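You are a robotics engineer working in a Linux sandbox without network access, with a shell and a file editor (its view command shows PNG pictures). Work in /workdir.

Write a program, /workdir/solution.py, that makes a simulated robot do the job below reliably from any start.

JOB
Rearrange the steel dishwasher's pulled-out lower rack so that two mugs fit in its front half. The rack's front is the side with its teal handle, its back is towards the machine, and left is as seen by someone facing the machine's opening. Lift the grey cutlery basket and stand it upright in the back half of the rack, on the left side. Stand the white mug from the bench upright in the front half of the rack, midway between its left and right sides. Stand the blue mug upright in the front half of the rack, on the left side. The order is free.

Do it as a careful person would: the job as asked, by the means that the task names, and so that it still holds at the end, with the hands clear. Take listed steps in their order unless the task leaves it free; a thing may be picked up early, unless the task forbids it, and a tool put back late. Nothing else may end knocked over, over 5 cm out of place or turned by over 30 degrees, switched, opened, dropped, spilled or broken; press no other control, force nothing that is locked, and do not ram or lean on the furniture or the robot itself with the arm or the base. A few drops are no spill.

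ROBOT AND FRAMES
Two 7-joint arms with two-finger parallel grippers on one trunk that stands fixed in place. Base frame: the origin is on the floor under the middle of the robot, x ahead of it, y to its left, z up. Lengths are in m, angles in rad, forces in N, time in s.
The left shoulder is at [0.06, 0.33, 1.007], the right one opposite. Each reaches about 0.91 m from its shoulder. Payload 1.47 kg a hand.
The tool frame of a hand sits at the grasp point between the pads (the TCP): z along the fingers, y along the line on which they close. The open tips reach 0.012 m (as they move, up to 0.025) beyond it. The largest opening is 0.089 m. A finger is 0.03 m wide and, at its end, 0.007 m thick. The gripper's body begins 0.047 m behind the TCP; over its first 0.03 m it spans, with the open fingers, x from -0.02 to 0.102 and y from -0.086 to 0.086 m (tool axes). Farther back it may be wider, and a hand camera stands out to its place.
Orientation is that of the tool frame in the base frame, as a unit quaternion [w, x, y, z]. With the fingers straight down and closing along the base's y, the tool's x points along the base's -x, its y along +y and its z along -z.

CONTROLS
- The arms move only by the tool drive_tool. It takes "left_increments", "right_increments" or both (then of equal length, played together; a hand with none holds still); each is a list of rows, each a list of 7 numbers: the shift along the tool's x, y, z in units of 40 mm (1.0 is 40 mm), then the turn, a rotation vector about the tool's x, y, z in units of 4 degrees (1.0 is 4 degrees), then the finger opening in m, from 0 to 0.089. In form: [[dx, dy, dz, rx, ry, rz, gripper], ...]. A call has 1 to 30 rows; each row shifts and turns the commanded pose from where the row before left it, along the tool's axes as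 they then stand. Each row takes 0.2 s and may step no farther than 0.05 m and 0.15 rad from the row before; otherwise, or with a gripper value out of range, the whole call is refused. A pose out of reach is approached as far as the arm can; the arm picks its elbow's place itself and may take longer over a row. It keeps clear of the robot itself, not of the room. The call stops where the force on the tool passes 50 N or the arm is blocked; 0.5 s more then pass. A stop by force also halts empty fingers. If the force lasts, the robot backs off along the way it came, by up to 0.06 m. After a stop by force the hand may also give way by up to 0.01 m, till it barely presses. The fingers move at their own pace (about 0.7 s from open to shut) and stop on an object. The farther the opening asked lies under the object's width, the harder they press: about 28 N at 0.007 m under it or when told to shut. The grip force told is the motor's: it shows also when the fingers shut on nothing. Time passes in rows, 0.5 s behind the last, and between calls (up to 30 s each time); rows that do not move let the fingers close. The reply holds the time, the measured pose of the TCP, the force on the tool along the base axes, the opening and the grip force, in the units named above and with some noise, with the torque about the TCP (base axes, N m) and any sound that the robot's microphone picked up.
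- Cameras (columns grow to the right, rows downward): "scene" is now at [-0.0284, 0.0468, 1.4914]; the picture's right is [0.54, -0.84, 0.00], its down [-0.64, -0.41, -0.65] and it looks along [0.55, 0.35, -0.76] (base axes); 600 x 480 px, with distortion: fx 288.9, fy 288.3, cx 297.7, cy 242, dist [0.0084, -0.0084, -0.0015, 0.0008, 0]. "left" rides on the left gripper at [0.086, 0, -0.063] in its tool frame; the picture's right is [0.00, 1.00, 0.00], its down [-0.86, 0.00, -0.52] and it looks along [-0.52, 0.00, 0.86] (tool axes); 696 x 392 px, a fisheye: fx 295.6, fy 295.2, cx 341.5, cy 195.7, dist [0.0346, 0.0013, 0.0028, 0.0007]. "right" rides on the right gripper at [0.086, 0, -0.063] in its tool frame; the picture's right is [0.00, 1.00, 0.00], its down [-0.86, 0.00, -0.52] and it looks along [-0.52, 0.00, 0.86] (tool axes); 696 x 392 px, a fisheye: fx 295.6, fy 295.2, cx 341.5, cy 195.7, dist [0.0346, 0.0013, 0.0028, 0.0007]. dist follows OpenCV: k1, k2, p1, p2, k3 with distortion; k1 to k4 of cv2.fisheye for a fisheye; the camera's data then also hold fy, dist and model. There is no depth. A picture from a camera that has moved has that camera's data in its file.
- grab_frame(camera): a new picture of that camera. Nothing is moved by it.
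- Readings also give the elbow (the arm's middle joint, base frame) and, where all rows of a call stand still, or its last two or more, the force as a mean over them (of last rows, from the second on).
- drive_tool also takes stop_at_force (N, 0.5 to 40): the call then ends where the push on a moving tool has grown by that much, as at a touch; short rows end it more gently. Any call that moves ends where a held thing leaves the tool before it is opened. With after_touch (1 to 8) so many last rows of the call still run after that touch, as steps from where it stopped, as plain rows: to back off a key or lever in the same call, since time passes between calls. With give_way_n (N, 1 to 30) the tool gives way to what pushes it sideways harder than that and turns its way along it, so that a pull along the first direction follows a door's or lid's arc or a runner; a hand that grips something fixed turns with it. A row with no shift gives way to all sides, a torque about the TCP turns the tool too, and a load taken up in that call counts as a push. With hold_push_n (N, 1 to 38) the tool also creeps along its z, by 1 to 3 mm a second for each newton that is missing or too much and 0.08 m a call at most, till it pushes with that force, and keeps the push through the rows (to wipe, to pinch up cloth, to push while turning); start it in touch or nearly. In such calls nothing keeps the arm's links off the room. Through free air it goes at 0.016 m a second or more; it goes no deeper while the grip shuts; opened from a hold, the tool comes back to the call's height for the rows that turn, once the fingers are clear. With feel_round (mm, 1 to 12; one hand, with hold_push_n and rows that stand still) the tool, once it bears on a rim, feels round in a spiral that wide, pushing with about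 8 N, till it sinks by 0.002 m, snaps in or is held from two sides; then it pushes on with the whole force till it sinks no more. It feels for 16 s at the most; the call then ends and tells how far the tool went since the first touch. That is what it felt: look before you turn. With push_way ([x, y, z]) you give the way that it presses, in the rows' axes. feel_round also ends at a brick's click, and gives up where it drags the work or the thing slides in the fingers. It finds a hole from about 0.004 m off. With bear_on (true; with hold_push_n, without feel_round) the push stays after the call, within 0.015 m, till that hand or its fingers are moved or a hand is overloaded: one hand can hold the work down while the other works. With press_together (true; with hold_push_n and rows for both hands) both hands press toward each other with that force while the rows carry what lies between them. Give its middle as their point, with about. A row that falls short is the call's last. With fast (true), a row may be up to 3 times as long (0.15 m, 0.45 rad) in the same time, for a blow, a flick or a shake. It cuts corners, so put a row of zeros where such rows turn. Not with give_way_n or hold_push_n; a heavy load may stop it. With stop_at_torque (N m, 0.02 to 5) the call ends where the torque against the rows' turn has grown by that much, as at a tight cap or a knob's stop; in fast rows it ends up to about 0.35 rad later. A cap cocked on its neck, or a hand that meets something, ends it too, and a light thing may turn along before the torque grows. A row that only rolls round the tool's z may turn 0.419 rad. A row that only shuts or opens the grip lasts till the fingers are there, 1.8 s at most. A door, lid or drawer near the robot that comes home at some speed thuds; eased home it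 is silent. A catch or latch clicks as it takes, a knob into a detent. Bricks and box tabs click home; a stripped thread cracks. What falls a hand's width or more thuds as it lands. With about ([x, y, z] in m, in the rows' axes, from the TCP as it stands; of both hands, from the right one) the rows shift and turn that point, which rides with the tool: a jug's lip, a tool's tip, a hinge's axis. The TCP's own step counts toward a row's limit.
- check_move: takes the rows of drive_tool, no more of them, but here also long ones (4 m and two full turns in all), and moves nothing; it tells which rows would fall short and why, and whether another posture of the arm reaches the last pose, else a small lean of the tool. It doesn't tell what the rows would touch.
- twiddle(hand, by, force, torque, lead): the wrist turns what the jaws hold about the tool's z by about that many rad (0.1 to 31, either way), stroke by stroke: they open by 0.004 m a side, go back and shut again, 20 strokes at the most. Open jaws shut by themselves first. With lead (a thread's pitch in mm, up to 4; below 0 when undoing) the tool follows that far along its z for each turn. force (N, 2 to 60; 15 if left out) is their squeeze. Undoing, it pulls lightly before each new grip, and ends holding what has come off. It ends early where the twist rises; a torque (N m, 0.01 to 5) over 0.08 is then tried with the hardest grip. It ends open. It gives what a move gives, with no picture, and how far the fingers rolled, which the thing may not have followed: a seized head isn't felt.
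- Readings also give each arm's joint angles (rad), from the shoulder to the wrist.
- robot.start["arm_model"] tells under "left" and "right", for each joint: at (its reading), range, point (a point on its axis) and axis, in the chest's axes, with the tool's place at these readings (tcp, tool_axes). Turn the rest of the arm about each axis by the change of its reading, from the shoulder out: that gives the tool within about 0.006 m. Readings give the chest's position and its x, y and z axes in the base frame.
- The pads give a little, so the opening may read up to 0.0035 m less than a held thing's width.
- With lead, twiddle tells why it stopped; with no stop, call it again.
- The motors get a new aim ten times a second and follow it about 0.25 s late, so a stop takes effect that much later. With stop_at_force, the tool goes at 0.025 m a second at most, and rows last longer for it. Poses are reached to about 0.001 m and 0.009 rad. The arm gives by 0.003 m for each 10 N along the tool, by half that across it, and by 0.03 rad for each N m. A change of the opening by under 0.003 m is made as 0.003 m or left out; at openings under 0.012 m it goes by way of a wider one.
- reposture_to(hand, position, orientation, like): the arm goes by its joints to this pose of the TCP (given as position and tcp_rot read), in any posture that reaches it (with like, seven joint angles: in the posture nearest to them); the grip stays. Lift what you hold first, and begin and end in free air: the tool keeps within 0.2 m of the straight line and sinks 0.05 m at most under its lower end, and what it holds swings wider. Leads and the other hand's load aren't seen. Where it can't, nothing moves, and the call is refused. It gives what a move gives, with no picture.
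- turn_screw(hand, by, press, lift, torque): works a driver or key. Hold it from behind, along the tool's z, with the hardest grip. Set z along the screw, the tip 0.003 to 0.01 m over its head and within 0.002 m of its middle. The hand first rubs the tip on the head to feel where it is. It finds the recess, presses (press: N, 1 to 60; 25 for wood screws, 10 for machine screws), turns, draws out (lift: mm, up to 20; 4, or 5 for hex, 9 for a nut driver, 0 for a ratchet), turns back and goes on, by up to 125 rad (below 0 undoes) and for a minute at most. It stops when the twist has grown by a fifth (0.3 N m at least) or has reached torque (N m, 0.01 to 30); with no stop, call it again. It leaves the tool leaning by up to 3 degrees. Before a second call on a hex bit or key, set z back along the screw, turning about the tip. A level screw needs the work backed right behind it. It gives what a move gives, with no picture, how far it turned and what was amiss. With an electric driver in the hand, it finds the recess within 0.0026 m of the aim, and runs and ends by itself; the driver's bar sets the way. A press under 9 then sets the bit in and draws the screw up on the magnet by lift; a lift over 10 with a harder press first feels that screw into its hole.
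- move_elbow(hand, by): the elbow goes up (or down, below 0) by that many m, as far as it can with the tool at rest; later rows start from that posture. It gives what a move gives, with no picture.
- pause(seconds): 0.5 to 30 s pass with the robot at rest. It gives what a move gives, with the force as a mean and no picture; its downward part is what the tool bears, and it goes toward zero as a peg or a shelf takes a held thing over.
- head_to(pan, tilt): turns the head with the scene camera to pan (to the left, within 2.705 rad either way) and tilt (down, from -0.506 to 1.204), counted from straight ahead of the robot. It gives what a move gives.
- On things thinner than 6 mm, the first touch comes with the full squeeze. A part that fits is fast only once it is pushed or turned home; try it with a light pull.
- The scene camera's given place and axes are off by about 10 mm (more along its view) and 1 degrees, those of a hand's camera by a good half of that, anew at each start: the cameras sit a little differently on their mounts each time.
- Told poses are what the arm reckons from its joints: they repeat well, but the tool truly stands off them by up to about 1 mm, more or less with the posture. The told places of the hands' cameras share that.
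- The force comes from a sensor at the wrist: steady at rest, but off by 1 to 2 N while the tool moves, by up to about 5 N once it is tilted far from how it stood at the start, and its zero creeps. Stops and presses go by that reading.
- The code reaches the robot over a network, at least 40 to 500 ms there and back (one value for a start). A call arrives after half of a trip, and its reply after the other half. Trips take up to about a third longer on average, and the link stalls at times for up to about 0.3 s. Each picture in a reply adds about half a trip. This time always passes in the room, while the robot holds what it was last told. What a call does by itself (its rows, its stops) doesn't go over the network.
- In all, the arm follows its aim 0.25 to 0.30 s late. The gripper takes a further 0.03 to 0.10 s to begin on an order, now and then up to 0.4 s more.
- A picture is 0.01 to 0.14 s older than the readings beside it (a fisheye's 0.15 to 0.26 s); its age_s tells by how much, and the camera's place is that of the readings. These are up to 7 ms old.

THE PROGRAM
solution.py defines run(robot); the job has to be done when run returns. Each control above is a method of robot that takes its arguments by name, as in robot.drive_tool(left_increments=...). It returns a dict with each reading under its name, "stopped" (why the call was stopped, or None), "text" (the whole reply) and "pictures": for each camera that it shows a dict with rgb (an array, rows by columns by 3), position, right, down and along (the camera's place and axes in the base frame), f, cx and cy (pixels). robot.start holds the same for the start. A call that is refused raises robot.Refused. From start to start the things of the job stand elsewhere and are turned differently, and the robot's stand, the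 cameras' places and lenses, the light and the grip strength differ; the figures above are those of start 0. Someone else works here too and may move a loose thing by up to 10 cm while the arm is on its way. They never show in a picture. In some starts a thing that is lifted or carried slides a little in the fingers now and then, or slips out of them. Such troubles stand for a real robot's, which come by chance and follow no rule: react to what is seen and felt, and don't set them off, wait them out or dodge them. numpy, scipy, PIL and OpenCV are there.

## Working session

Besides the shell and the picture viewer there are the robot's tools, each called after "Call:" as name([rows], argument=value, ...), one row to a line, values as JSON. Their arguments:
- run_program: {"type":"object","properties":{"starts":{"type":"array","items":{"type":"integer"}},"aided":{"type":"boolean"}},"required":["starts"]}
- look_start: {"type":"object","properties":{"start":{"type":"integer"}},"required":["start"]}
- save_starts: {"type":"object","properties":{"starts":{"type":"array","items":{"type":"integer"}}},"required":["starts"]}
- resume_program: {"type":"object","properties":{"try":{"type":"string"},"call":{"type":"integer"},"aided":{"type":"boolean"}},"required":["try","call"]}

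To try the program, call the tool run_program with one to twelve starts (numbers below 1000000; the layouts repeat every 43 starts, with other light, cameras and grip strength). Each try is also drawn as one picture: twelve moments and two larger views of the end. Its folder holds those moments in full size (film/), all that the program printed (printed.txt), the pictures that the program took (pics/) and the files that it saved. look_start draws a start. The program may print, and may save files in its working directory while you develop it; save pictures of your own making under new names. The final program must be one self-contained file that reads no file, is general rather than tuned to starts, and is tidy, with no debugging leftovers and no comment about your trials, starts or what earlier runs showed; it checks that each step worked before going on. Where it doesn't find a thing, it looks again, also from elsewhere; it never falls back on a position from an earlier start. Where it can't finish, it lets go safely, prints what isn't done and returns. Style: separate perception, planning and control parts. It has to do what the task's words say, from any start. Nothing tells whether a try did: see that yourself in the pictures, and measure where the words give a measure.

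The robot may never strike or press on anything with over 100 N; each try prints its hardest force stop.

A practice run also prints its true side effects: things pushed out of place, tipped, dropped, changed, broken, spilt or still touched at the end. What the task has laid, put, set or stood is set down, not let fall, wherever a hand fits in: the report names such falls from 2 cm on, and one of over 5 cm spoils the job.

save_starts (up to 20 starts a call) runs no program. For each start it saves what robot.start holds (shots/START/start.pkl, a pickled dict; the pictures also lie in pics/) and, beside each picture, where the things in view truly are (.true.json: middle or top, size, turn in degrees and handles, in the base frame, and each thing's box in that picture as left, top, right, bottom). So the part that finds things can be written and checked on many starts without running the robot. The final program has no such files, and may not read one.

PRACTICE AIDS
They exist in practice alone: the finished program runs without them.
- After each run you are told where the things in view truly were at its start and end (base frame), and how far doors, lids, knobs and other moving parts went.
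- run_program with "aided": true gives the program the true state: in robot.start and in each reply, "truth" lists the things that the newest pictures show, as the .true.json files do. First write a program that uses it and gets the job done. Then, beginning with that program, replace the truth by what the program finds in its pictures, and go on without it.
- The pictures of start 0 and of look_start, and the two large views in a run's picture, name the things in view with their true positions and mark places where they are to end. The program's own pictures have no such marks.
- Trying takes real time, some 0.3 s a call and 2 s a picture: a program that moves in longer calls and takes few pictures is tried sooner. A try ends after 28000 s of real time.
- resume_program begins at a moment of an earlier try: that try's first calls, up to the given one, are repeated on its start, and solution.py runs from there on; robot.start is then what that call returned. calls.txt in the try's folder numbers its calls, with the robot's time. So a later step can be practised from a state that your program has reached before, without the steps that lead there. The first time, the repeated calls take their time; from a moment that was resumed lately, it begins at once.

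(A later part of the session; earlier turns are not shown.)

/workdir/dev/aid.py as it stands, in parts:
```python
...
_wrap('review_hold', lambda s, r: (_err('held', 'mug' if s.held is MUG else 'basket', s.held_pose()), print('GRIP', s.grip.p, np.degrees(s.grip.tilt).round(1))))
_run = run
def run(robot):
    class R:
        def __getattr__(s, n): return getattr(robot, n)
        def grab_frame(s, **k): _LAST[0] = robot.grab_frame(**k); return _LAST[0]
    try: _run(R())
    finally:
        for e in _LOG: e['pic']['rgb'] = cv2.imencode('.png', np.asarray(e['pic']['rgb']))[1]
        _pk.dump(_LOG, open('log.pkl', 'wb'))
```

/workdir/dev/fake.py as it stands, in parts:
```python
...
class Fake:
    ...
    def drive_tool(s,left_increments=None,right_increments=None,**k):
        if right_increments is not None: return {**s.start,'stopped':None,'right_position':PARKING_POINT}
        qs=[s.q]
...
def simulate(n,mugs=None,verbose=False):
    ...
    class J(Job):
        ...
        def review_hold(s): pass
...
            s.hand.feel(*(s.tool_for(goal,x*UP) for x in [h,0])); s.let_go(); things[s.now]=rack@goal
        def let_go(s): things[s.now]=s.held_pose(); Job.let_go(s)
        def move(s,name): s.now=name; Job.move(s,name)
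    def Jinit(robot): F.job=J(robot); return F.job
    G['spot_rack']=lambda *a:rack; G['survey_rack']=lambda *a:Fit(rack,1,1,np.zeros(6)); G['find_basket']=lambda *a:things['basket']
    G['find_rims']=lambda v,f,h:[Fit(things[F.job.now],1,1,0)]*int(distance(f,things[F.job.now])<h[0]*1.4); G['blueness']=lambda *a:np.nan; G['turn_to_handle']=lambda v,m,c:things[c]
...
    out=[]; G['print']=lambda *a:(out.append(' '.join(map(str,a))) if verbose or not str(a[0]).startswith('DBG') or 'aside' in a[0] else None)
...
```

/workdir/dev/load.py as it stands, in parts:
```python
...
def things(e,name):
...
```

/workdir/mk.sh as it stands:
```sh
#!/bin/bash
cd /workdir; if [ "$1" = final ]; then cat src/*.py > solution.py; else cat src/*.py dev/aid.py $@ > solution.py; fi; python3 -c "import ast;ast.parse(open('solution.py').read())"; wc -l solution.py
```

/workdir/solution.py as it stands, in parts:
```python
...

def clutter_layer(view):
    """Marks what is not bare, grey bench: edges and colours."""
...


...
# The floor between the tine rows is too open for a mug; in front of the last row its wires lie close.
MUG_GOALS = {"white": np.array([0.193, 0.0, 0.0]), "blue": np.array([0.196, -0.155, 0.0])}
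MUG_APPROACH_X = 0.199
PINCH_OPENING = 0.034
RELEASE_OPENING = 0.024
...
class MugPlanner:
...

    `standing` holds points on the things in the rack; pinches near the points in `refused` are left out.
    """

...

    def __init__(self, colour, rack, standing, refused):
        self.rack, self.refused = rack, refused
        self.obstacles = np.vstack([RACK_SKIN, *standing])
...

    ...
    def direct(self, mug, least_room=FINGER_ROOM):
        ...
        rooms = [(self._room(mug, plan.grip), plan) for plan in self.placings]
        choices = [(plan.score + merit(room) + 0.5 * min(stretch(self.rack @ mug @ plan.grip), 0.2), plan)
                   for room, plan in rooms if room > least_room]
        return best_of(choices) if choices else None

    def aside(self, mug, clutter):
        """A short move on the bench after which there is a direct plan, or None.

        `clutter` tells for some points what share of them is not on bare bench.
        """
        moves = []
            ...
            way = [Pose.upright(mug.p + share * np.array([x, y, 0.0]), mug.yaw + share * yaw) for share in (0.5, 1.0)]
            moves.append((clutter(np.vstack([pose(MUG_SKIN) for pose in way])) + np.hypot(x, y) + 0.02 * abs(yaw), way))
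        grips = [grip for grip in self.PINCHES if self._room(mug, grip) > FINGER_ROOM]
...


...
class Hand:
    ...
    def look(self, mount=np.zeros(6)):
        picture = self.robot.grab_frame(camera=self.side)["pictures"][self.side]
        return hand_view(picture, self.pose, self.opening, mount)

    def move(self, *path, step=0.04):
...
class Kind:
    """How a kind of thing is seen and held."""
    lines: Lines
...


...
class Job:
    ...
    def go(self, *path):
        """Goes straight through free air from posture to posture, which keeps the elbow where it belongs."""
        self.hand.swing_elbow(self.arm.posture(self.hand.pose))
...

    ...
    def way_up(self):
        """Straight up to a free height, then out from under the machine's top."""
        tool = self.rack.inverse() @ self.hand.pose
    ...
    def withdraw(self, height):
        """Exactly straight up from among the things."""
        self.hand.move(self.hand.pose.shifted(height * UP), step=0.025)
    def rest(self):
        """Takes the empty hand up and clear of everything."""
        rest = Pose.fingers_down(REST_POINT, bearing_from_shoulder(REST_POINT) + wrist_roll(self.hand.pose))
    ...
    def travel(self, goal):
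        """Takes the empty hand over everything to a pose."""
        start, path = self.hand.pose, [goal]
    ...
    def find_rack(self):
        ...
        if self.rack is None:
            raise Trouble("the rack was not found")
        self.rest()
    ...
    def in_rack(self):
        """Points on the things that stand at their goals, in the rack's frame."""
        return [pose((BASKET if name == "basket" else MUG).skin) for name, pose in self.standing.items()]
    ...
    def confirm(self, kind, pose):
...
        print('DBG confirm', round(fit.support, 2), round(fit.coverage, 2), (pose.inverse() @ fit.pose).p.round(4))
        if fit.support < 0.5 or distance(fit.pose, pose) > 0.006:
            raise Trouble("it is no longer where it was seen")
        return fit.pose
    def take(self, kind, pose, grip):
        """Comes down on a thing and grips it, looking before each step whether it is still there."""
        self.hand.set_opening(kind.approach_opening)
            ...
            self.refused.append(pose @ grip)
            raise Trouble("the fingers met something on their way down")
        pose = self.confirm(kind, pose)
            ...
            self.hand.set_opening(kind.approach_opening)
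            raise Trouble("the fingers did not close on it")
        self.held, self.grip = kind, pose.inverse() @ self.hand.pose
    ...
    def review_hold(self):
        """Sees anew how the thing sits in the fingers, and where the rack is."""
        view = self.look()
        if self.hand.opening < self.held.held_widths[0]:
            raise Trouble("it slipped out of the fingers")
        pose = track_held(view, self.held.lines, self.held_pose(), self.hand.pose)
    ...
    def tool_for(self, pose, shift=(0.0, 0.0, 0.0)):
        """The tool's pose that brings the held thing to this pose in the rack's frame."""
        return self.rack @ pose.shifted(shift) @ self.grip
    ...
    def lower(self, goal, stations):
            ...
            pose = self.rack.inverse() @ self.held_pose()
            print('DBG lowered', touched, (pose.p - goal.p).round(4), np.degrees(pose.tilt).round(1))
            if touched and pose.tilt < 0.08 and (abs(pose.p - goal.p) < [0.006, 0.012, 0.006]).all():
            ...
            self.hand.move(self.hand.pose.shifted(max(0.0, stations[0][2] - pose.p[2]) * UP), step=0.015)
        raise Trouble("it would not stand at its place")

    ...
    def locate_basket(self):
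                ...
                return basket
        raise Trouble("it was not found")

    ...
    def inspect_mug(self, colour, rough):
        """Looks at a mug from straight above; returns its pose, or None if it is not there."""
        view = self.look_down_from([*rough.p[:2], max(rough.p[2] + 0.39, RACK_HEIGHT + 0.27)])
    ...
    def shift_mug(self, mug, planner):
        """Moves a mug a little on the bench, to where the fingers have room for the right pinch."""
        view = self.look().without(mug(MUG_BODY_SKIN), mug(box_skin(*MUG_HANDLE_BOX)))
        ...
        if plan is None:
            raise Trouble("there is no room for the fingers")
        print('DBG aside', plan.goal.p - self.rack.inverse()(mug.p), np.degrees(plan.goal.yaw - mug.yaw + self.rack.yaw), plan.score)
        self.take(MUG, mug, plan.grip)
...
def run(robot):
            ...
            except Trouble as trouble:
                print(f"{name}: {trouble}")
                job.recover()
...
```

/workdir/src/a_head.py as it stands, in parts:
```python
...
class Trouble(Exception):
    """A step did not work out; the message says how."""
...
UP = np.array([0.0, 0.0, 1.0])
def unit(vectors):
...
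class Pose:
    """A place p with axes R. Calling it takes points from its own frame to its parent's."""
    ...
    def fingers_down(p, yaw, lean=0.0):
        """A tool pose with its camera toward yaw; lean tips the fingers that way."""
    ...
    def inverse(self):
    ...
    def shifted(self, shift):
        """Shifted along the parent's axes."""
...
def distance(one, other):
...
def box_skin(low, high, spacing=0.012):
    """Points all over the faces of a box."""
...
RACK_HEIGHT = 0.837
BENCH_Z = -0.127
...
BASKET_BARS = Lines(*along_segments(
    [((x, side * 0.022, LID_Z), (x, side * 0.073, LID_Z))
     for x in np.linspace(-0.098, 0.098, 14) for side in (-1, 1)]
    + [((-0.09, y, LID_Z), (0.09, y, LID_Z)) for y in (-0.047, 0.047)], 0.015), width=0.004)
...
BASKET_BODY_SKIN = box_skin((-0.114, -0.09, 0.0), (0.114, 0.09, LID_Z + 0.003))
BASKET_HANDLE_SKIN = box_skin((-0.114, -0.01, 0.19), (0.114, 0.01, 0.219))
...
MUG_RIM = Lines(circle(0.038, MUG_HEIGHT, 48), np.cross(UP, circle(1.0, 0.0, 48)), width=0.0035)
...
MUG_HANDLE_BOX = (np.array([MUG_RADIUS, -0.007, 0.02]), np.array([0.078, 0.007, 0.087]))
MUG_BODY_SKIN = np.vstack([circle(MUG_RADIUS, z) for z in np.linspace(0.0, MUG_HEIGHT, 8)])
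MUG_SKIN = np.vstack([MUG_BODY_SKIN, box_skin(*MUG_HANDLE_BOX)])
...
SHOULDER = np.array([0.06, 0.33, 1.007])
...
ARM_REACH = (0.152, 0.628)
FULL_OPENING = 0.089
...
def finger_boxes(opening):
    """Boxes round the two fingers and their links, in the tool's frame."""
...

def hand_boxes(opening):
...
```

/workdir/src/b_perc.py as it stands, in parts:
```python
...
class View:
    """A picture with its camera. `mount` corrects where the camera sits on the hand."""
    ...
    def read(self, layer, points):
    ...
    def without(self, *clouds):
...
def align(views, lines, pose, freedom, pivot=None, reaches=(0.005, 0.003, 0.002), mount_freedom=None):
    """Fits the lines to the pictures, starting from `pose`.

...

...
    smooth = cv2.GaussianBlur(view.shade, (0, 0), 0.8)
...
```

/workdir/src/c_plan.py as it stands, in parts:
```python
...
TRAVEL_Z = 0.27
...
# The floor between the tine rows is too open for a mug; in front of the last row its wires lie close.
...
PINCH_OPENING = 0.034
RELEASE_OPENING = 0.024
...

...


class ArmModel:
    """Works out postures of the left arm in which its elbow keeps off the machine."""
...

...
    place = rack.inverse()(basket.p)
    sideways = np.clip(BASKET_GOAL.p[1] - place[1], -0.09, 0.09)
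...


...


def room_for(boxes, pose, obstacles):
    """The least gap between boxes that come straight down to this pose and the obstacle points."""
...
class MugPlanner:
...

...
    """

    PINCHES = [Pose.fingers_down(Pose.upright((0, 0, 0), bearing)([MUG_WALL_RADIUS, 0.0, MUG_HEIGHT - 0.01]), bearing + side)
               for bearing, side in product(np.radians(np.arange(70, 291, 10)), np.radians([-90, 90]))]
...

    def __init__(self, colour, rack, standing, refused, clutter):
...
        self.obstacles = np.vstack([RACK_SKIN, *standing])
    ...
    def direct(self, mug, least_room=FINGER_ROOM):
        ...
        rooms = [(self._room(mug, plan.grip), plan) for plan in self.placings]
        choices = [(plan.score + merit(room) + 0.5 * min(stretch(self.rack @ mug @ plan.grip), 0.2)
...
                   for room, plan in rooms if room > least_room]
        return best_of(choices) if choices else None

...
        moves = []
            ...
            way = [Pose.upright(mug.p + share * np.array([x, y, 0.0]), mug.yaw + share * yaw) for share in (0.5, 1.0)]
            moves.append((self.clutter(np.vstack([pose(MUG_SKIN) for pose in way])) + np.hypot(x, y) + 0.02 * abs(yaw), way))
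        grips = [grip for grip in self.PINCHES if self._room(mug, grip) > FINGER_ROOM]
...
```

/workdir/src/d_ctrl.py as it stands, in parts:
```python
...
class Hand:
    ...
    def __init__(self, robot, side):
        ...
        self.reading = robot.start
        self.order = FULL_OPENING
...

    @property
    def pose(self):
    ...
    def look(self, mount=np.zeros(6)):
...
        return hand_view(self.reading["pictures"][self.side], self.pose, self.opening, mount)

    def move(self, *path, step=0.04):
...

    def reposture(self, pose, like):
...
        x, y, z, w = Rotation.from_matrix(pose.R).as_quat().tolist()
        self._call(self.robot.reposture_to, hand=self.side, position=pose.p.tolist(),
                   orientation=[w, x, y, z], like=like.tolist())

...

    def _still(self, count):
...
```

```bash
cd /workdir && python3 - <<'EOF'
p='src/a_head.py'; s=open(p).read()
a=s.index('def hand_boxes'); 
s=s[:a]+'''def hand_boxes(opening):
    """The fingers, the camera and the gripper's round body."""
    body = [(np.array([-x, -y, -0.3]), np.array([x, y, -0.083]))
            for x, y in ((0.05, 0.017), (0.032, 0.034), (0.012, 0.049))]
    return finger_boxes(opening) + body + [(np.array([-0.02, -0.04, -0.1]), np.array([0.102, 0.04, -0.047]))]


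'''
open(p,'w').write(s)

p='src/c_plan.py'; s=open(p).read()
s=s.replace('''MUG_GOALS = {"white": np.array([0.193, 0.0, 0.0]), "blue": np.array([0.196, -0.155, 0.0])}
MUG_APPROACH_X = 0.199
''','''MUG_GOALS = {"white": np.array([0.196, 0.0, 0.0]), "blue": np.array([0.197, -0.155, 0.0])}
''')
s=s.replace('''class ArmModel:''','''def drawn_in(tool):
    """The pose shifted toward the shoulder by as much as it takes to reach it."""
    poses = [tool.shifted(by * unit((SHOULDER - tool.p) * [1, 1, 0])) for by in np.arange(0.0, 0.2, 0.005)]
    return next((pose for pose in poses if stretch(pose) < ARM_REACH[1] + 0.01), poses[-1])


class ArmModel:''')
a=s.index('def basket_route'); b=s.index('def room_for')
s=s[:a]+'''def basket_route(basket, grip, rack):
    """Tool poses up and along the tine rows until the basket is free; and on, to the left and then back."""
    place = rack.inverse()(basket.p)
    sideways = np.clip(BASKET_GOAL.p[1] - place[1], -0.09, 0.09)
    lift = [basket.shifted(rack.R @ [0.0, sideways * share, height]) for share, height in ((0.1, 0.012), (1.0, BASKET_CARRY_Z))]
    carry = [rack @ Pose([x, BASKET_GOAL.p[1] + y, BASKET_CARRY_Z]) for x, y in ((min(place[0], 0.07), 0.015), (BASKET_GOAL.p[0], 0.0))]
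    return [pose @ grip for pose in lift], [pose @ grip for pose in carry]


def mug_route(mug, grip, goal, rack):
    """Tool poses up above the things on the bench; and on, in over the rack's side and behind its handle."""
    top = RACK_HEIGHT + MUG_CARRY_Z - mug.p[2]
    lift = [drawn_in((mug @ grip).shifted(height * UP)) for height in (min(0.13, top), top)]
    return lift, [rack @ Pose([0.16, y, MUG_CARRY_Z], goal.R) @ grip for y in (-0.2, goal.p[1])]


'''+s[b:]
s=s.replace('''    `standing` holds points on the things in the rack; pinches near the points in `refused` are left out.
''','''    `standing` holds points on the things in the rack, and pinches near the poses in `refused` are left out.
    `clutter` tells for some points what share of them is not seen over bare bench.
''')
s=s.replace('''standing, refused):
        self.rack, self.refused = rack, refused''','''standing, refused, clutter):
        self.rack, self.refused, self.clutter = rack, refused, clutter''')
s=s.replace('''        choices = [(plan.score + merit(room) + 0.5 * min(stretch(self.rack @ mug @ plan.grip), 0.2), plan)
                   for room, plan in rooms if room > least_room]''','''        choices = [(plan.score + merit(room) + 0.5 * min(stretch(self.rack @ mug @ plan.grip), 0.2)
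                    - 0.04 * self.clutter((mug @ plan.grip)(self.FINGERS)), plan)
                   for room, plan in rooms if room > least_room]''')
s=s.replace('''    def __init__(self, colour, rack''','''    FINGERS = box_skin((-0.02, -0.035, -0.01), (0.02, 0.035, 0.02), 0.007)

    def __init__(self, colour, rack''').replace('''np.radians([-90, 90]))]

    FINGERS''','''np.radians([-90, 90]))]
    FINGERS''')
s=s.replace('''    def aside(self, mug, clutter):
        """A short move on the bench after which there is a direct plan, or None.

        `clutter` tells for some points what share of them is not on bare bench.
        """''','''    def aside(self, mug):
        """A short move on the bench after which there is a direct plan, or None."""''')
s=s.replace("moves.append((clutter(","moves.append((self.clutter(")
open(p,'w').write(s)

p='src/b_perc.py'; s=open(p).read()
a=s.index('def clutter_layer')
s=s[:a]+'''def clutter_gauge(view, mug, frame):
    """A function that tells what share of some points in the frame is seen over neither this mug nor bare bench."""
    view = view.without(mug(MUG_BODY_SKIN), mug(box_skin(*MUG_HANDLE_BOX)))
    smooth = cv2.GaussianBlur(view.shade, (0, 0), 0.8)
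    busy = ((np.hypot(*np.gradient(smooth)) > 0.035) | (view.colourful > 0.35)) * view.open
    busy = cv2.dilate(busy, np.ones((7, 7)))
    return lambda points: np.nan_to_num(view.read(busy, frame(points))).mean()


'''
open(p,'w').write(s)

p='src/d_ctrl.py'; s=open(p).read()
s=s.replace('''        self.order = FULL_OPENING

''','''        self.order = FULL_OPENING
        self.trail = []    # the poses and postures that it has left by `reposture`

''',1)
s=s.replace('''        picture = self.robot.grab_frame(camera=self.side)["pictures"][self.side]
        return hand_view(picture, self.pose, self.opening, mount)
''','''        self.reading = {**self.reading, **self.robot.grab_frame(camera=self.side)}
        return hand_view(self.reading["pictures"][self.side], self.pose, self.opening, mount)
''')
s=s.replace('''    def reposture(self, pose, like):
        x, y, z, w = Rotation.from_matrix(pose.R).as_quat().tolist()
        self._call(self.robot.reposture_to, hand=self.side, position=pose.p.tolist(),
                   orientation=[w, x, y, z], like=like.tolist())
''','''    def reposture(self, pose, like):
        self.trail.append((self.pose, self.joints))
        x, y, z, w = Rotation.from_matrix(pose.R).as_quat().tolist()
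        self._call(self.robot.reposture_to, hand=self.side, position=pose.p.tolist(),
                   orientation=[w, x, y, z], like=like.tolist())

    def retrace(self):
        """Goes back along the trail to where it began."""
        for pose, joints in self.trail[::-1]:
            self.reposture(pose, joints)
        self.trail = []
''')
open(p,'w').write(s)
EOF
cat > src/e_job.py <<'EOF'
# ======================================================================================
# The job
# ======================================================================================

@dataclass
class Kind:
    """How a kind of thing is seen and held."""
    lines: Lines
    skin: np.ndarray
    approach_opening: float
    release_opening: float
    held_widths: tuple
    hover: float


BASKET = Kind(BASKET_BARS, np.vstack([BASKET_BODY_SKIN, BASKET_HANDLE_SKIN]), 0.06, 0.06, (0.013, 0.025), 0.05)
MUG = Kind(MUG_RIM, MUG_SKIN, PINCH_OPENING, RELEASE_OPENING, (0.003, 0.012), 0.07)
STEPS = {"basket": "the cutlery basket does not stand at the back left of the rack",
         "white": "the white mug does not stand at the front middle of the rack",
         "blue": "the blue mug does not stand at the front left of the rack"}
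TRIES = 6


class Job:
    def __init__(self, robot):
        self.robot = robot
        self.hand = Hand(robot, "left")
        self.arm = ArmModel(robot.start)
        self.mount = np.zeros(6)
        self.rack = None
        self.standing = {}    # what is known to stand at its goal, with its pose in the rack's frame
        self.refused = []     # pinches at which the fingers met something
        self.held = None      # the kind of thing in the fingers
        self.grip = None      # the tool in the held thing's frame
        self.origin = None    # where the held thing stood

    # ---- moving about

    def look(self):
        return self.hand.look(self.mount)

    def go(self, *path):
        """Goes straight through free air from posture to posture, which keeps the elbow where it belongs."""
        self.hand.swing_elbow(self.arm.posture(self.hand.pose))
        for goal in path:
            for pose, joints in self.arm.stations(self.hand.pose, goal):
                self.hand.reposture(pose, joints)

    def roll_and_go(self, *path):
        self.hand.roll_wrist(self.arm.posture(path[0])[6])
        self.go(*path)

    def way_up(self):
        """Straight up to a free height, then out from under the machine's top."""
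        if self.rack is None:
            return []
        tool = self.rack.inverse() @ self.hand.pose
        raised = tool.shifted(max(0.0, TRAVEL_Z - tool.p[2]) * UP)
        out = raised.shifted([max(0.0, CLEAR_OF_MACHINE_X - tool.p[0]), 0.0, 0.0])
        return [eased(self.rack @ pose) for before, pose in ((tool, raised), (raised, out)) if distance(before, pose) > 0.005]

    def rise(self):
        self.go(*self.way_up())

    def withdraw(self, height):
        """Exactly straight up from among the things."""
        self.hand.move(self.hand.pose.shifted(height * UP), step=0.025)

    def rest(self):
        """Takes the empty hand up and clear of everything."""
        rest = Pose.fingers_down(REST_POINT, bearing_from_shoulder(REST_POINT) + wrist_roll(self.hand.pose))
        self.hand.move(*self.way_up(), rest)

    def travel(self, goal):
        """Takes the empty hand over everything to a pose."""
        start, path = self.hand.pose, [goal]
        if np.linalg.norm((goal.p - start.p)[:2]) > 0.08 or min(start.p[2], goal.p[2]) < RACK_HEIGHT + 0.2:
            self.rise()
            if goal.p[2] < RACK_HEIGHT + TRAVEL_Z - 0.005:
                path.insert(0, eased(goal.shifted((RACK_HEIGHT + TRAVEL_Z - goal.p[2]) * UP)))
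        self.roll_and_go(*path)

    def look_down_from(self, point):
        self.travel(view_from_above(point, self.rack, self.hand.pose))
        return self.look()

    # ---- the rack

    def rack_views(self):
        """The first picture, then more from above the rack's near corner."""
        yield hand_view(self.robot.start["pictures"]["left"], self.hand.pose, self.hand.opening)
        self.rest()
        for yaw in np.radians([120, 150, 90]):
            self.roll_and_go(Pose.fingers_down(REST_POINT, yaw, 0.6))
            yield self.look()

    def find_rack(self):
        other_hand = Hand(self.robot, "right")
        other_hand.move(Pose(PARKING_POINT, other_hand.pose.R))
        for view in self.rack_views():
            self.rack = spot_rack(view, [View(self.robot.start["pictures"]["scene"])])
            if self.rack is not None:
                self.rest()
                views = []
                for pose in survey_poses(self.rack):
                    self.travel(pose)
                    views.append(self.look())
                fit = survey_rack(views, self.rack)
                if fit.support > 0.42:
                    self.rack, self.mount = fit.pose, fit.mount
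                    return
        raise Trouble("the rack was not found")

    def in_rack(self):
        """Points on the things that stand at their goals, in the rack's frame."""
        return [pose((BASKET if name == "basket" else MUG).skin) for name, pose in self.standing.items()]

    # ---- taking and putting

    def confirm(self, kind, pose):
        fit = align([self.look()], kind.lines, pose, (0.005, 0.005, 0.002, 0.0, 0.0, 0.03 * (kind is BASKET)))
        print('DBG confirm', round(fit.support, 2), round(fit.coverage, 2), (pose.inverse() @ fit.pose).p.round(4))
        if fit.support < 0.5 or distance(fit.pose, pose) > 0.007:
            raise Trouble("it is no longer where it was seen")
        return Pose([*fit.pose.p[:2], pose.p[2]], fit.pose.R)

    def take(self, kind, pose, grip):
        """Comes down on a thing and grips it, looking before each step whether it is still there."""
        self.hand.set_opening(kind.approach_opening)
        self.travel(eased((pose @ grip).shifted(kind.hover * UP)))
        pose = self.confirm(kind, pose)
        try:
            if self.hand.feel((pose @ grip).shifted(0.7 * kind.hover * UP), pose @ grip):
                self.refused.append(pose @ grip)
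                raise Trouble("the fingers met something on their way down")
            pose = self.confirm(kind, pose)
            self.hand.set_opening(0.0)
            if not kind.held_widths[0] < self.hand.opening < kind.held_widths[1]:
                raise Trouble("the fingers did not close on it")
        except Trouble:
            self.hand.set_opening(kind.approach_opening)
            self.withdraw(kind.hover)
            raise
        self.held, self.grip, self.origin = kind, pose.inverse() @ self.hand.pose, pose
        self.hand.trail = []

    def held_pose(self):
        return self.hand.pose @ self.grip.inverse()

    def still_holding(self):
        return self.held is not None and self.hand.opening > self.held.held_widths[0]

    def review_hold(self):
        """Sees anew how the thing sits in the fingers, and where the rack is."""
        view = self.look()
        if not self.still_holding():
            raise Trouble("it slipped out of the fingers")
        pose = track_held(view, self.held.lines, self.held_pose(), self.hand.pose)
        if pose is not None:
            self.grip = pose.inverse() @ self.hand.pose
        self.rack = track_rack(view.without(self.held_pose()(self.held.skin)), self.rack)

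    def tool_for(self, pose, shift=(0.0, 0.0, 0.0)):
        """The tool's pose that brings the held thing to this pose in the rack's frame."""
        return self.rack @ pose.shifted(shift) @ self.grip

    def let_go(self):
        kind, self.held = self.held, None
        self.hand.set_opening(kind.release_opening)
        self.withdraw(kind.hover)

    def lower(self, goal, height):
        """Lowers the held thing from this height above the goal (in the rack's frame) and lets go once it stands."""
        for forward in (0.0, -0.004, 0.004):
            self.review_hold()
            touched = self.hand.feel(*(self.tool_for(goal, [forward, 0.0, z]) for z in (height, -0.012)))
            self.review_hold()
            pose = self.rack.inverse() @ self.held_pose()
            print('DBG lowered', touched, (pose.p - goal.p).round(4), np.degrees(pose.tilt).round(1))
            if touched and pose.tilt < 0.08 and (abs(pose.p - goal.p) < [0.008, 0.012, 0.01]).all():
                self.let_go()
                return
            self.withdraw(max(0.0, goal.p[2] + height - pose.p[2]))
        raise Trouble("it would not stand at its place")

    def take_back(self):
        """Stands the held thing where it came from."""
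        if self.hand.trail:
            self.withdraw(max(0.0, self.hand.trail[-1][0].p[2] - self.hand.pose.p[2]))
            self.hand.retrace()
        self.lower(self.rack.inverse() @ self.origin, BASKET_CARRY_Z if self.held is BASKET else MUG.hover)

    def free_hand(self):
        """After a trouble: sets down what is still held, where it came from if that can be done."""
        try:
            if self.still_holding():
                self.take_back()
        except Trouble as trouble:
            print(f"taking it back: {trouble}")
            if self.still_holding():
                self.hand.feel(self.hand.pose.shifted(-0.3 * UP))
        if self.held:
            self.let_go()

    # ---- the basket

    def locate_basket(self):
        for x, y in ((0.13, -0.04), (0.11, -0.15), (0.13, 0.05), (0.05, -0.08)):
            self.travel(eased(self.rack @ Pose.fingers_down((x, y, 0.32), np.pi, 0.35)))
            basket = find_basket(self.look(), self.rack, (0.14, 0.2), np.radians([0, -4, 4]))
            if basket is not None:
                return basket
        raise Trouble("it was not found")

    def move_basket(self):
        self.take(BASKET, *basket_grip(self.locate_basket(), self.rack))
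        lift, carry = basket_route(self.held_pose(), self.grip, self.rack)
        self.hand.move(*lift, step=0.02)
        self.review_hold()
        self.go(*carry)
        self.lower(BASKET_GOAL, 0.082)

    def check_basket(self):
        self.travel(eased(self.rack @ Pose.fingers_down((0.04, BASKET_GOAL.p[1], 0.3), np.pi, 0.6)))
        basket = find_basket(self.look(), self.rack @ BASKET_GOAL, (0.03, 0.07))
        if basket is not None:
            pose = self.rack.inverse() @ basket
            if pose.tilt < 0.1 and (abs(pose.p - BASKET_GOAL.p) < [0.02, 0.04, 0.012]).all():
                return pose
        return None

    # ---- the mugs

    def inspect_mug(self, colour, rough):
        """Looks at a mug from straight above; returns its pose, or None if it is not there."""
        view = self.look_down_from([*rough.p[:2], max(rough.p[2] + 0.39, RACK_HEIGHT + 0.27)])
        rims = find_rims(view, rough, (0.02, 0.02))
        return turn_to_handle(view, rims[0].pose, colour) if rims else None

    def locate_mug(self, colour):
        bench = self.rack @ Pose([0.25, -0.5, BENCH_Z])
        for place in ((0.28, -0.54), (0.28, -0.42), (0.3, -0.7), (0.18, -0.5)):
            view = self.look_down_from(self.rack([*place, 0.37]))
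            for rim in find_rims(view, bench, (0.3, 0.34)):
                blue = blueness(view, rim.pose)
                if np.isnan(blue) or (blue > 0.35) == (colour == "blue"):
                    mug = self.inspect_mug(colour, rim.pose)
                    if mug is not None:
                        return mug
        raise Trouble("it was not found")

    def shift_mug(self, mug, plan):
        """Moves a mug a little on the bench, to where the fingers have room for the right pinch."""
        if plan is None:
            raise Trouble("there is no room for the fingers")
        print('DBG aside', plan.goal.p - self.rack.inverse()(mug.p), np.degrees(plan.goal.yaw - mug.yaw + self.rack.yaw), plan.score)
        self.take(MUG, mug, plan.grip)
        self.hand.move(self.hand.pose.shifted(0.015 * UP), self.tool_for(plan.goal, 0.015 * UP), step=0.015)
        self.lower(plan.goal, 0.012)

    def move_mug(self, colour):
        mug = self.locate_mug(colour)
        planner = MugPlanner(colour, self.rack, self.in_rack(), self.refused, clutter_gauge(self.look(), mug, self.rack))
        plan = planner.direct(self.rack.inverse() @ mug)
        if plan is None:
            self.shift_mug(mug, planner.aside(self.rack.inverse() @ mug))
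            return
        self.take(MUG, mug, plan.grip)
        lift, carry = mug_route(self.held_pose(), self.grip, plan.goal, self.rack)
        self.withdraw(MUG.hover)
        self.go(*lift)
        self.roll_and_go(*carry)
        self.review_hold()
        self.hand.move(self.tool_for(plan.goal, [-0.008, 0.0, 0.1]), step=0.03)
        self.lower(plan.goal, 0.085)

    def check_mug(self, colour):
        mug = self.inspect_mug(colour, self.rack @ Pose(MUG_GOALS[colour]))
        return None if mug is None else self.rack.inverse() @ mug

    # ---- all of it

    def move(self, name):
        self.move_basket() if name == "basket" else self.move_mug(name)

    def check(self, name):
        self.standing.pop(name, None)
        pose = self.check_basket() if name == "basket" else self.check_mug(name)
        if pose is not None:
            self.standing[name] = pose

    def attempt(self, name):
        try:
            self.move(name)
        except Trouble as trouble:
            print(f"{name}: {trouble}")
            self.free_hand()
        self.check(name)

    def do(self):
        """The basket comes first, since it stands where the mugs are to go."""
        self.find_rack()
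        tries = dict.fromkeys(STEPS, TRIES)
        while True:
            waiting = [name for name in STEPS if name not in self.standing]
            name = next((name for name in (["basket"] if "basket" in waiting else waiting) if tries[name]), None)
            if name is None:
                return
            tries[name] -= 1
            self.attempt(name)
            if len(self.standing) == len(STEPS):
                for other in STEPS.keys() - {name}:
                    self.check(other)


def run(robot):
    job = Job(robot)
    for part in (job.do, job.free_hand, job.rest):
        try:
            part()
        except Trouble as trouble:
            print(f"stopped: {trouble}")
    for name, complaint in STEPS.items():
        if name not in job.standing:
            print(f"Not done: {complaint}.")
EOF
python3 - <<'EOF'
p='/workdir/dev/fake.py'; s=open(p).read()
s=s.replace("'right_position':[0.25,-0.35,1.147]","'right_position':PARKING_POINT")
s=s.replace('''        def lower(s,goal,stations):
            s.hand.feel(*(s.tool_for(goal,x) for x in [*stations,0*UP]))''','''        def lower(s,goal,h):
            s.hand.feel(*(s.tool_for(goal,x*UP) for x in [h,0]))''')
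s=s.replace("G['clutter_layer']=lambda *a:None","G['clutter_gauge']=lambda *a:(lambda p:0.0)")
open(p,'w').write(s)
EOF
cat fk.sh; time bash fk.sh
```

```text
cd /workdir; (python3 dev/fake.py $(seq 0 15) > /tmp/a.txt &  python3 dev/fake.py $(seq 16 32) > /tmp/b.txt; wait); cat /tmp/a.txt /tmp/b.txt | sed "s/, *\"standing: \['basket', 'white', 'blue'\]\"//; s/\[\"standing: \['basket', 'white', 'blue'\]\"\]/ok/; s/<simulate//g; s/travel<look_down_from/look/g" | cut -c1-260Traceback (most recent call last):
  File "/workdir/dev/fake.py", line 66, in <module>
    for n in (map(int,sys.argv[1:]) if sys.argv[1:] else range(33)): simulate(n,verbose=len(sys.argv)==2)
                                                                     ~~~~~~~~^^^^^^^^^^^^^^^^^^^^^^^^^^^^
  File "/workdir/dev/fake.py", line 62, in simulate
    worst=sorted(F.log[1:])[:2]
          ~~~~~~^^^^^^^^^^^
ValueError: The truth value of an array with more than one element is ambiguous. Use a.any() or a.all()
Traceback (most recent call last):
  File "/workdir/dev/fake.py", line 66, in <module>
    for n in (map(int,sys.argv[1:]) if sys.argv[1:] else range(33)): simulate(n,verbose=len(sys.argv)==2)
                                                                     ~~~~~~~~^^^^^^^^^^^^^^^^^^^^^^^^^^^^
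  File "/workdir/dev/fake.py", line 62, in simulate
    worst=sorted(F.log[1:])[:2]
          ~~~~~~^^^^^^^^^^^
ValueError: The truth value of an array with more than one element is ambiguous. Use a.any() or a.all()

real	0m29.772s
user	0m57.049s
sys	0m0.228s
```

```bash
cd /workdir && sed -i 's/worst=sorted(F.log\[1:\])\[:2\]/worst=sorted(F.log[1:],key=lambda l:l[0])[:2]/' dev/fake.py && time bash fk.sh
```

```text
0 start 0.002 esc 0.015 rep 381 dev 0.017 tilt 0.02 sink 0.006 miss 0.000 neck 0.28 lim 0.63 [(0.029, 'reposture<roll_and_go<look'), (0.029, 'reposture<roll_and_go<look')] ['DBG aside [0. 0. 0.] -29.999999999999986 -0.010471975511965976', 'white: it was not fo
1 start -0.009 esc 0.014 rep 405 dev 0.007 tilt 0.01 sink 0.005 miss 0.000 neck 0.25 lim 0.47 [(0.022, 'reposture<move_basket<attempt<do'), (0.022, 'reposture<move_basket<attempt<do')] ['white: it was not found', 'white: it was not found', 'white: it was not f
2 start 0.067 esc 0.056 rep 405 dev 0.009 tilt 0.01 sink 0.005 miss 0.000 neck 0.25 lim 0.44 [(0.022, 'reposture<move_basket<attempt<do'), (0.023, 'reposture<move_basket<attempt<do')] ['white: it was not found', 'white: it was not found', 'white: it was not fo
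3 start 0.032 esc 0.052 rep 448 dev 0.007 tilt 0.01 sink 0.005 miss 0.000 neck 0.27 lim 0.47 [(0.045, 'reposture<move_basket<attempt<do'), (0.045, 'reposture<move_basket<attempt<do')] ['white: it was not found', 'white: it was not found', 'white: it was not fo
4 start 0.027 esc 0.024 rep 400 dev 0.006 tilt 0.01 sink 0.005 miss 0.000 neck 0.25 lim 0.49 [(0.022, 'reposture<move_basket<attempt<do'), (0.022, 'reposture<move_basket<attempt<do')] ['white: it was not found', 'white: it was not found', 'white: it was not fo
5 start 0.031 esc 0.025 rep 401 dev 0.005 tilt 0.01 sink 0.005 miss 0.000 neck 0.25 lim 0.42 [(0.022, 'reposture<move_basket<attempt<do'), (0.023, 'reposture<move_basket<attempt<do')] ['white: it was not found', 'white: it was not found', 'white: it was not fo
6 start 0.026 esc 0.023 rep 399 dev 0.005 tilt 0.01 sink 0.005 miss 0.000 neck 0.25 lim 0.44 [(0.022, 'reposture<move_basket<attempt<do'), (0.022, 'reposture<move_basket<attempt<do')] ['white: it was not found', 'white: it was not found', 'white: it was not fo
7 start 0.030 esc 0.059 rep 455 dev 0.008 tilt 0.02 sink 0.007 miss 0.000 neck 0.28 lim 0.46 [(0.051, 'reposture<move_basket<attempt<do'), (0.054, 'feel<lower<move_basket<attempt')] ['white: it was not found', 'white: it was not found', 'white: it was not foun
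8 start -0.009 esc 0.024 rep 548 dev 0.017 tilt 0.02 sink 0.003 miss 0.000 neck 0.22 lim 0.40 [(0.068, 'reposture<move_basket<attempt<do'), (0.068, 'reposture<move_basket<attempt<do')] ['white: it was not found', 'white: it was not found', 'white: it was not f
9 start 0.002 esc 0.021 rep 400 dev 0.005 tilt 0.01 sink 0.005 miss 0.000 neck 0.25 lim 0.41 [(0.022, 'reposture<move_basket<attempt<do'), (0.023, 'reposture<move_basket<attempt<do')] ['white: it was not found', 'white: it was not found', 'white: it was not fo
10 start 0.094 esc 0.069 rep 402 dev 0.018 tilt 0.02 sink 0.006 miss 0.000 neck 0.28 lim 0.48 [(0.033, 'reposture<move_basket<attempt<do'), (0.033, 'reposture<move_basket<attempt<do')] ['white: it was not found', 'white: it was not found', 'white: it was not f
11 start -0.006 esc 0.015 rep 400 dev 0.003 tilt 0.01 sink 0.005 miss 0.000 neck 0.25 lim 0.42 [(0.022, 'reposture<move_basket<attempt<do'), (0.023, 'reposture<move_basket<attempt<do')] ['white: it was not found', 'white: it was not found', 'white: it was not 
12 start 0.009 esc 0.035 rep 416 dev 0.007 tilt 0.01 sink 0.005 miss 0.000 neck 0.27 lim 0.47 [(0.045, 'reposture<move_basket<attempt<do'), (0.045, 'reposture<move_basket<attempt<do')] ['white: it was not found', 'white: it was not found', 'white: it was not f
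13 start -0.016 esc 0.011 rep 401 dev 0.005 tilt 0.01 sink 0.005 miss 0.000 neck 0.25 lim 0.45 [(0.022, 'reposture<move_basket<attempt<do'), (0.023, 'reposture<move_basket<attempt<do')] ['white: it was not found', 'white: it was not found', 'white: it was not 
14 start -0.006 esc 0.021 rep 532 dev 0.006 tilt 0.02 sink 0.003 miss 0.000 neck 0.23 lim 0.40 [(0.067, 'reposture<move_basket<attempt<do'), (0.068, 'reposture<move_basket<attempt<do')] ['white: it was not found', 'white: it was not found', 'white: it was not 
15 start 0.059 esc 0.045 rep 400 dev 0.006 tilt 0.01 sink 0.005 miss 0.000 neck 0.25 lim 0.49 [(0.022, 'reposture<move_basket<attempt<do'), (0.022, 'reposture<move_basket<attempt<do')] ['white: it was not found', 'white: it was not found', 'white: it was not f
16 start 0.006 esc 0.024 rep 440 dev 0.005 tilt 0.01 sink 0.005 miss 0.000 neck 0.25 lim 0.37 [(0.022, 'reposture<move_basket<attempt<do'), (0.023, 'reposture<move_basket<attempt<do')] ['white: it was not found', 'white: it was not found', 'white: it was not f
17 start -0.010 esc -0.002 rep 403 dev 0.017 tilt 0.01 sink 0.003 miss 0.000 neck 0.29 lim 0.70 [(0.033, 'reposture<move_basket<attempt<do'), (0.033, 'reposture<move_basket<attempt<do')] ['DBG aside [0. 0. 0.] -29.999999999999986 -0.010471975511965976', 'white
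18 start 0.117 esc 0.057 rep 439 dev 0.003 tilt 0.01 sink 0.005 miss 0.000 neck 0.25 lim 0.38 [(0.022, 'reposture<move_basket<attempt<do'), (0.023, 'reposture<move_basket<attempt<do')] ['white: it was not found', 'white: it was not found', 'white: it was not f
19 start 0.046 esc 0.070 rep 642 dev 0.007 tilt 0.02 sink 0.006 miss 0.000 neck 0.15 lim 0.25 [(0.073, 'reposture<roll_and_go<look'), (0.073, 'reposture<roll_and_go<look')] ['white: it was not found', 'white: it was not found', 'white: it was not found', 'whit
20 start -0.012 esc 0.013 rep 453 dev 0.005 tilt 0.01 sink 0.005 miss 0.000 neck 0.25 lim 0.37 [(0.022, 'reposture<move_basket<attempt<do'), (0.023, 'reposture<move_basket<attempt<do')] ['white: it was not found', 'white: it was not found', 'white: it was not 
21 start 0.003 esc 0.031 rep 469 dev 0.007 tilt 0.01 sink 0.003 miss 0.000 neck 0.27 lim 0.48 [(0.045, 'reposture<move_basket<attempt<do'), (0.045, 'reposture<move_basket<attempt<do')] ['white: it was not found', 'white: it was not found', 'white: it was not f
22 start -0.013 esc -0.005 rep 449 dev 0.010 tilt 0.01 sink 0.003 miss 0.000 neck 0.29 lim 0.41 [(0.033, 'reposture<move_basket<attempt<do'), (0.033, 'reposture<move_basket<attempt<do')] ['white: it was not found', 'white: it was not found', 'white: it was not
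23 start -0.012 esc 0.012 rep 438 dev 0.005 tilt 0.01 sink 0.005 miss 0.000 neck 0.25 lim 0.36 [(0.022, 'reposture<move_basket<attempt<do'), (0.023, 'reposture<move_basket<attempt<do')] ['white: it was not found', 'white: it was not found', 'white: it was not 
24 start 0.030 esc 0.030 rep 456 dev 0.005 tilt 0.02 sink 0.004 miss 0.000 neck 0.26 lim 0.46 [(0.051, 'reposture<move_basket<attempt<do'), (0.054, 'feel<lower<move_basket<attempt')] ['DBG aside [ 0.   -0.02  0.  ] 29.999999999999996 -0.030471975511965975', 'w
25 start -0.004 esc 0.016 rep 438 dev 0.005 tilt 0.01 sink 0.005 miss 0.000 neck 0.25 lim 0.50 [(0.022, 'reposture<move_basket<attempt<do'), (0.023, 'reposture<move_basket<attempt<do')] ['white: it was not found', 'white: it was not found', 'white: it was not 
26 start -0.018 esc 0.009 rep 442 dev 0.003 tilt 0.01 sink 0.005 miss 0.000 neck 0.25 lim 0.50 [(0.022, 'reposture<move_basket<attempt<do'), (0.023, 'reposture<move_basket<attempt<do')] ['white: it was not found', 'white: it was not found', 'white: it was not 
27 start -0.016 esc 0.010 rep 439 dev 0.005 tilt 0.01 sink 0.005 miss 0.000 neck 0.25 lim 0.50 [(0.022, 'reposture<move_basket<attempt<do'), (0.023, 'reposture<move_basket<attempt<do')] ['white: it was not found', 'white: it was not found', 'white: it was not 
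28 start 0.030 esc 0.024 rep 442 dev 0.007 tilt 0.01 sink 0.005 miss 0.000 neck 0.25 lim 0.50 [(0.022, 'reposture<move_basket<attempt<do'), (0.023, 'reposture<move_basket<attempt<do')] ['white: it was not found', 'white: it was not found', 'white: it was not f
29 start -0.012 esc 0.012 rep 404 dev 0.003 tilt 0.01 sink 0.005 miss 0.000 neck 0.25 lim 0.47 [(0.022, 'reposture<move_basket<attempt<do'), (0.023, 'reposture<move_basket<attempt<do')] ['DBG aside [0. 0. 0.] -30.00000000000001 -0.010471975511965976', 'white: 
30 start -0.003 esc 0.019 rep 422 dev 0.005 tilt 0.01 sink 0.003 miss 0.000 neck 0.25 lim 0.57 [(0.004, 'reposture<move_basket<attempt<do'), (0.005, 'reposture<move_basket<attempt<do')] ['white: it was not found', 'white: it was not found', 'white: it was not 
31 start 0.042 esc 0.066 rep 644 dev 0.006 tilt 0.02 sink 0.006 miss 0.000 neck 0.13 lim 0.08 [(0.073, 'reposture<roll_and_go<look'), (0.073, 'reposture<roll_and_go<look')] ['white: it was not found', 'white: it was not found', 'white: it was not found', 'whit
32 start -0.012 esc 0.009 rep 449 dev 0.015 tilt 0.01 sink 0.004 miss 0.000 neck 0.29 lim 0.74 [(0.033, 'reposture<move_basket<attempt<do'), (0.033, 'reposture<move_basket<attempt<do')] ['white: it was not found', 'white: it was not found', 'white: it was not 
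real	8m39.545s
user	16m6.397s
sys	0m0.573s
```

```bash
cd /workdir && python3 - <<'EOF'
p='/workdir/dev/fake.py'; s=open(p).read()
s=s.replace("        def move(s,name): s.now=name; Job.move(s,name)\n","        def move(s,name): s.now=name; Job.move(s,name)\n        def check(s,name): s.now=name; Job.check(s,name)\n")
open(p,'w').write(s)
p='/workdir/dev/aid.py'; s=open(p).read()
s=s.replace("""_run = run
def run(robot):""","""_run = run
import builtins as _b
_LINES = []
def print(*a):
    line = ' '.join(map(str, a)).replace('np.float64', '').replace('np.float32', '')
    _LINES.append(line)
    if not line.startswith(('DBG', 'LOOK', 'ERR', 'GRIP', 'mount')) or line.startswith(('DBG lowered', 'DBG aside')): _b.print(line)
def run(robot):""")
s=s.replace("""        _pk.dump(_LOG, open('log.pkl', 'wb'))""","""        _pk.dump(_LOG, open('log.pkl', 'wb')); open('all.txt', 'w').write('\\n'.join(_LINES) + '\\n')""")
open(p,'w').write(s)
EOF
./mk.sh
```

```text
1274 solution.py
```

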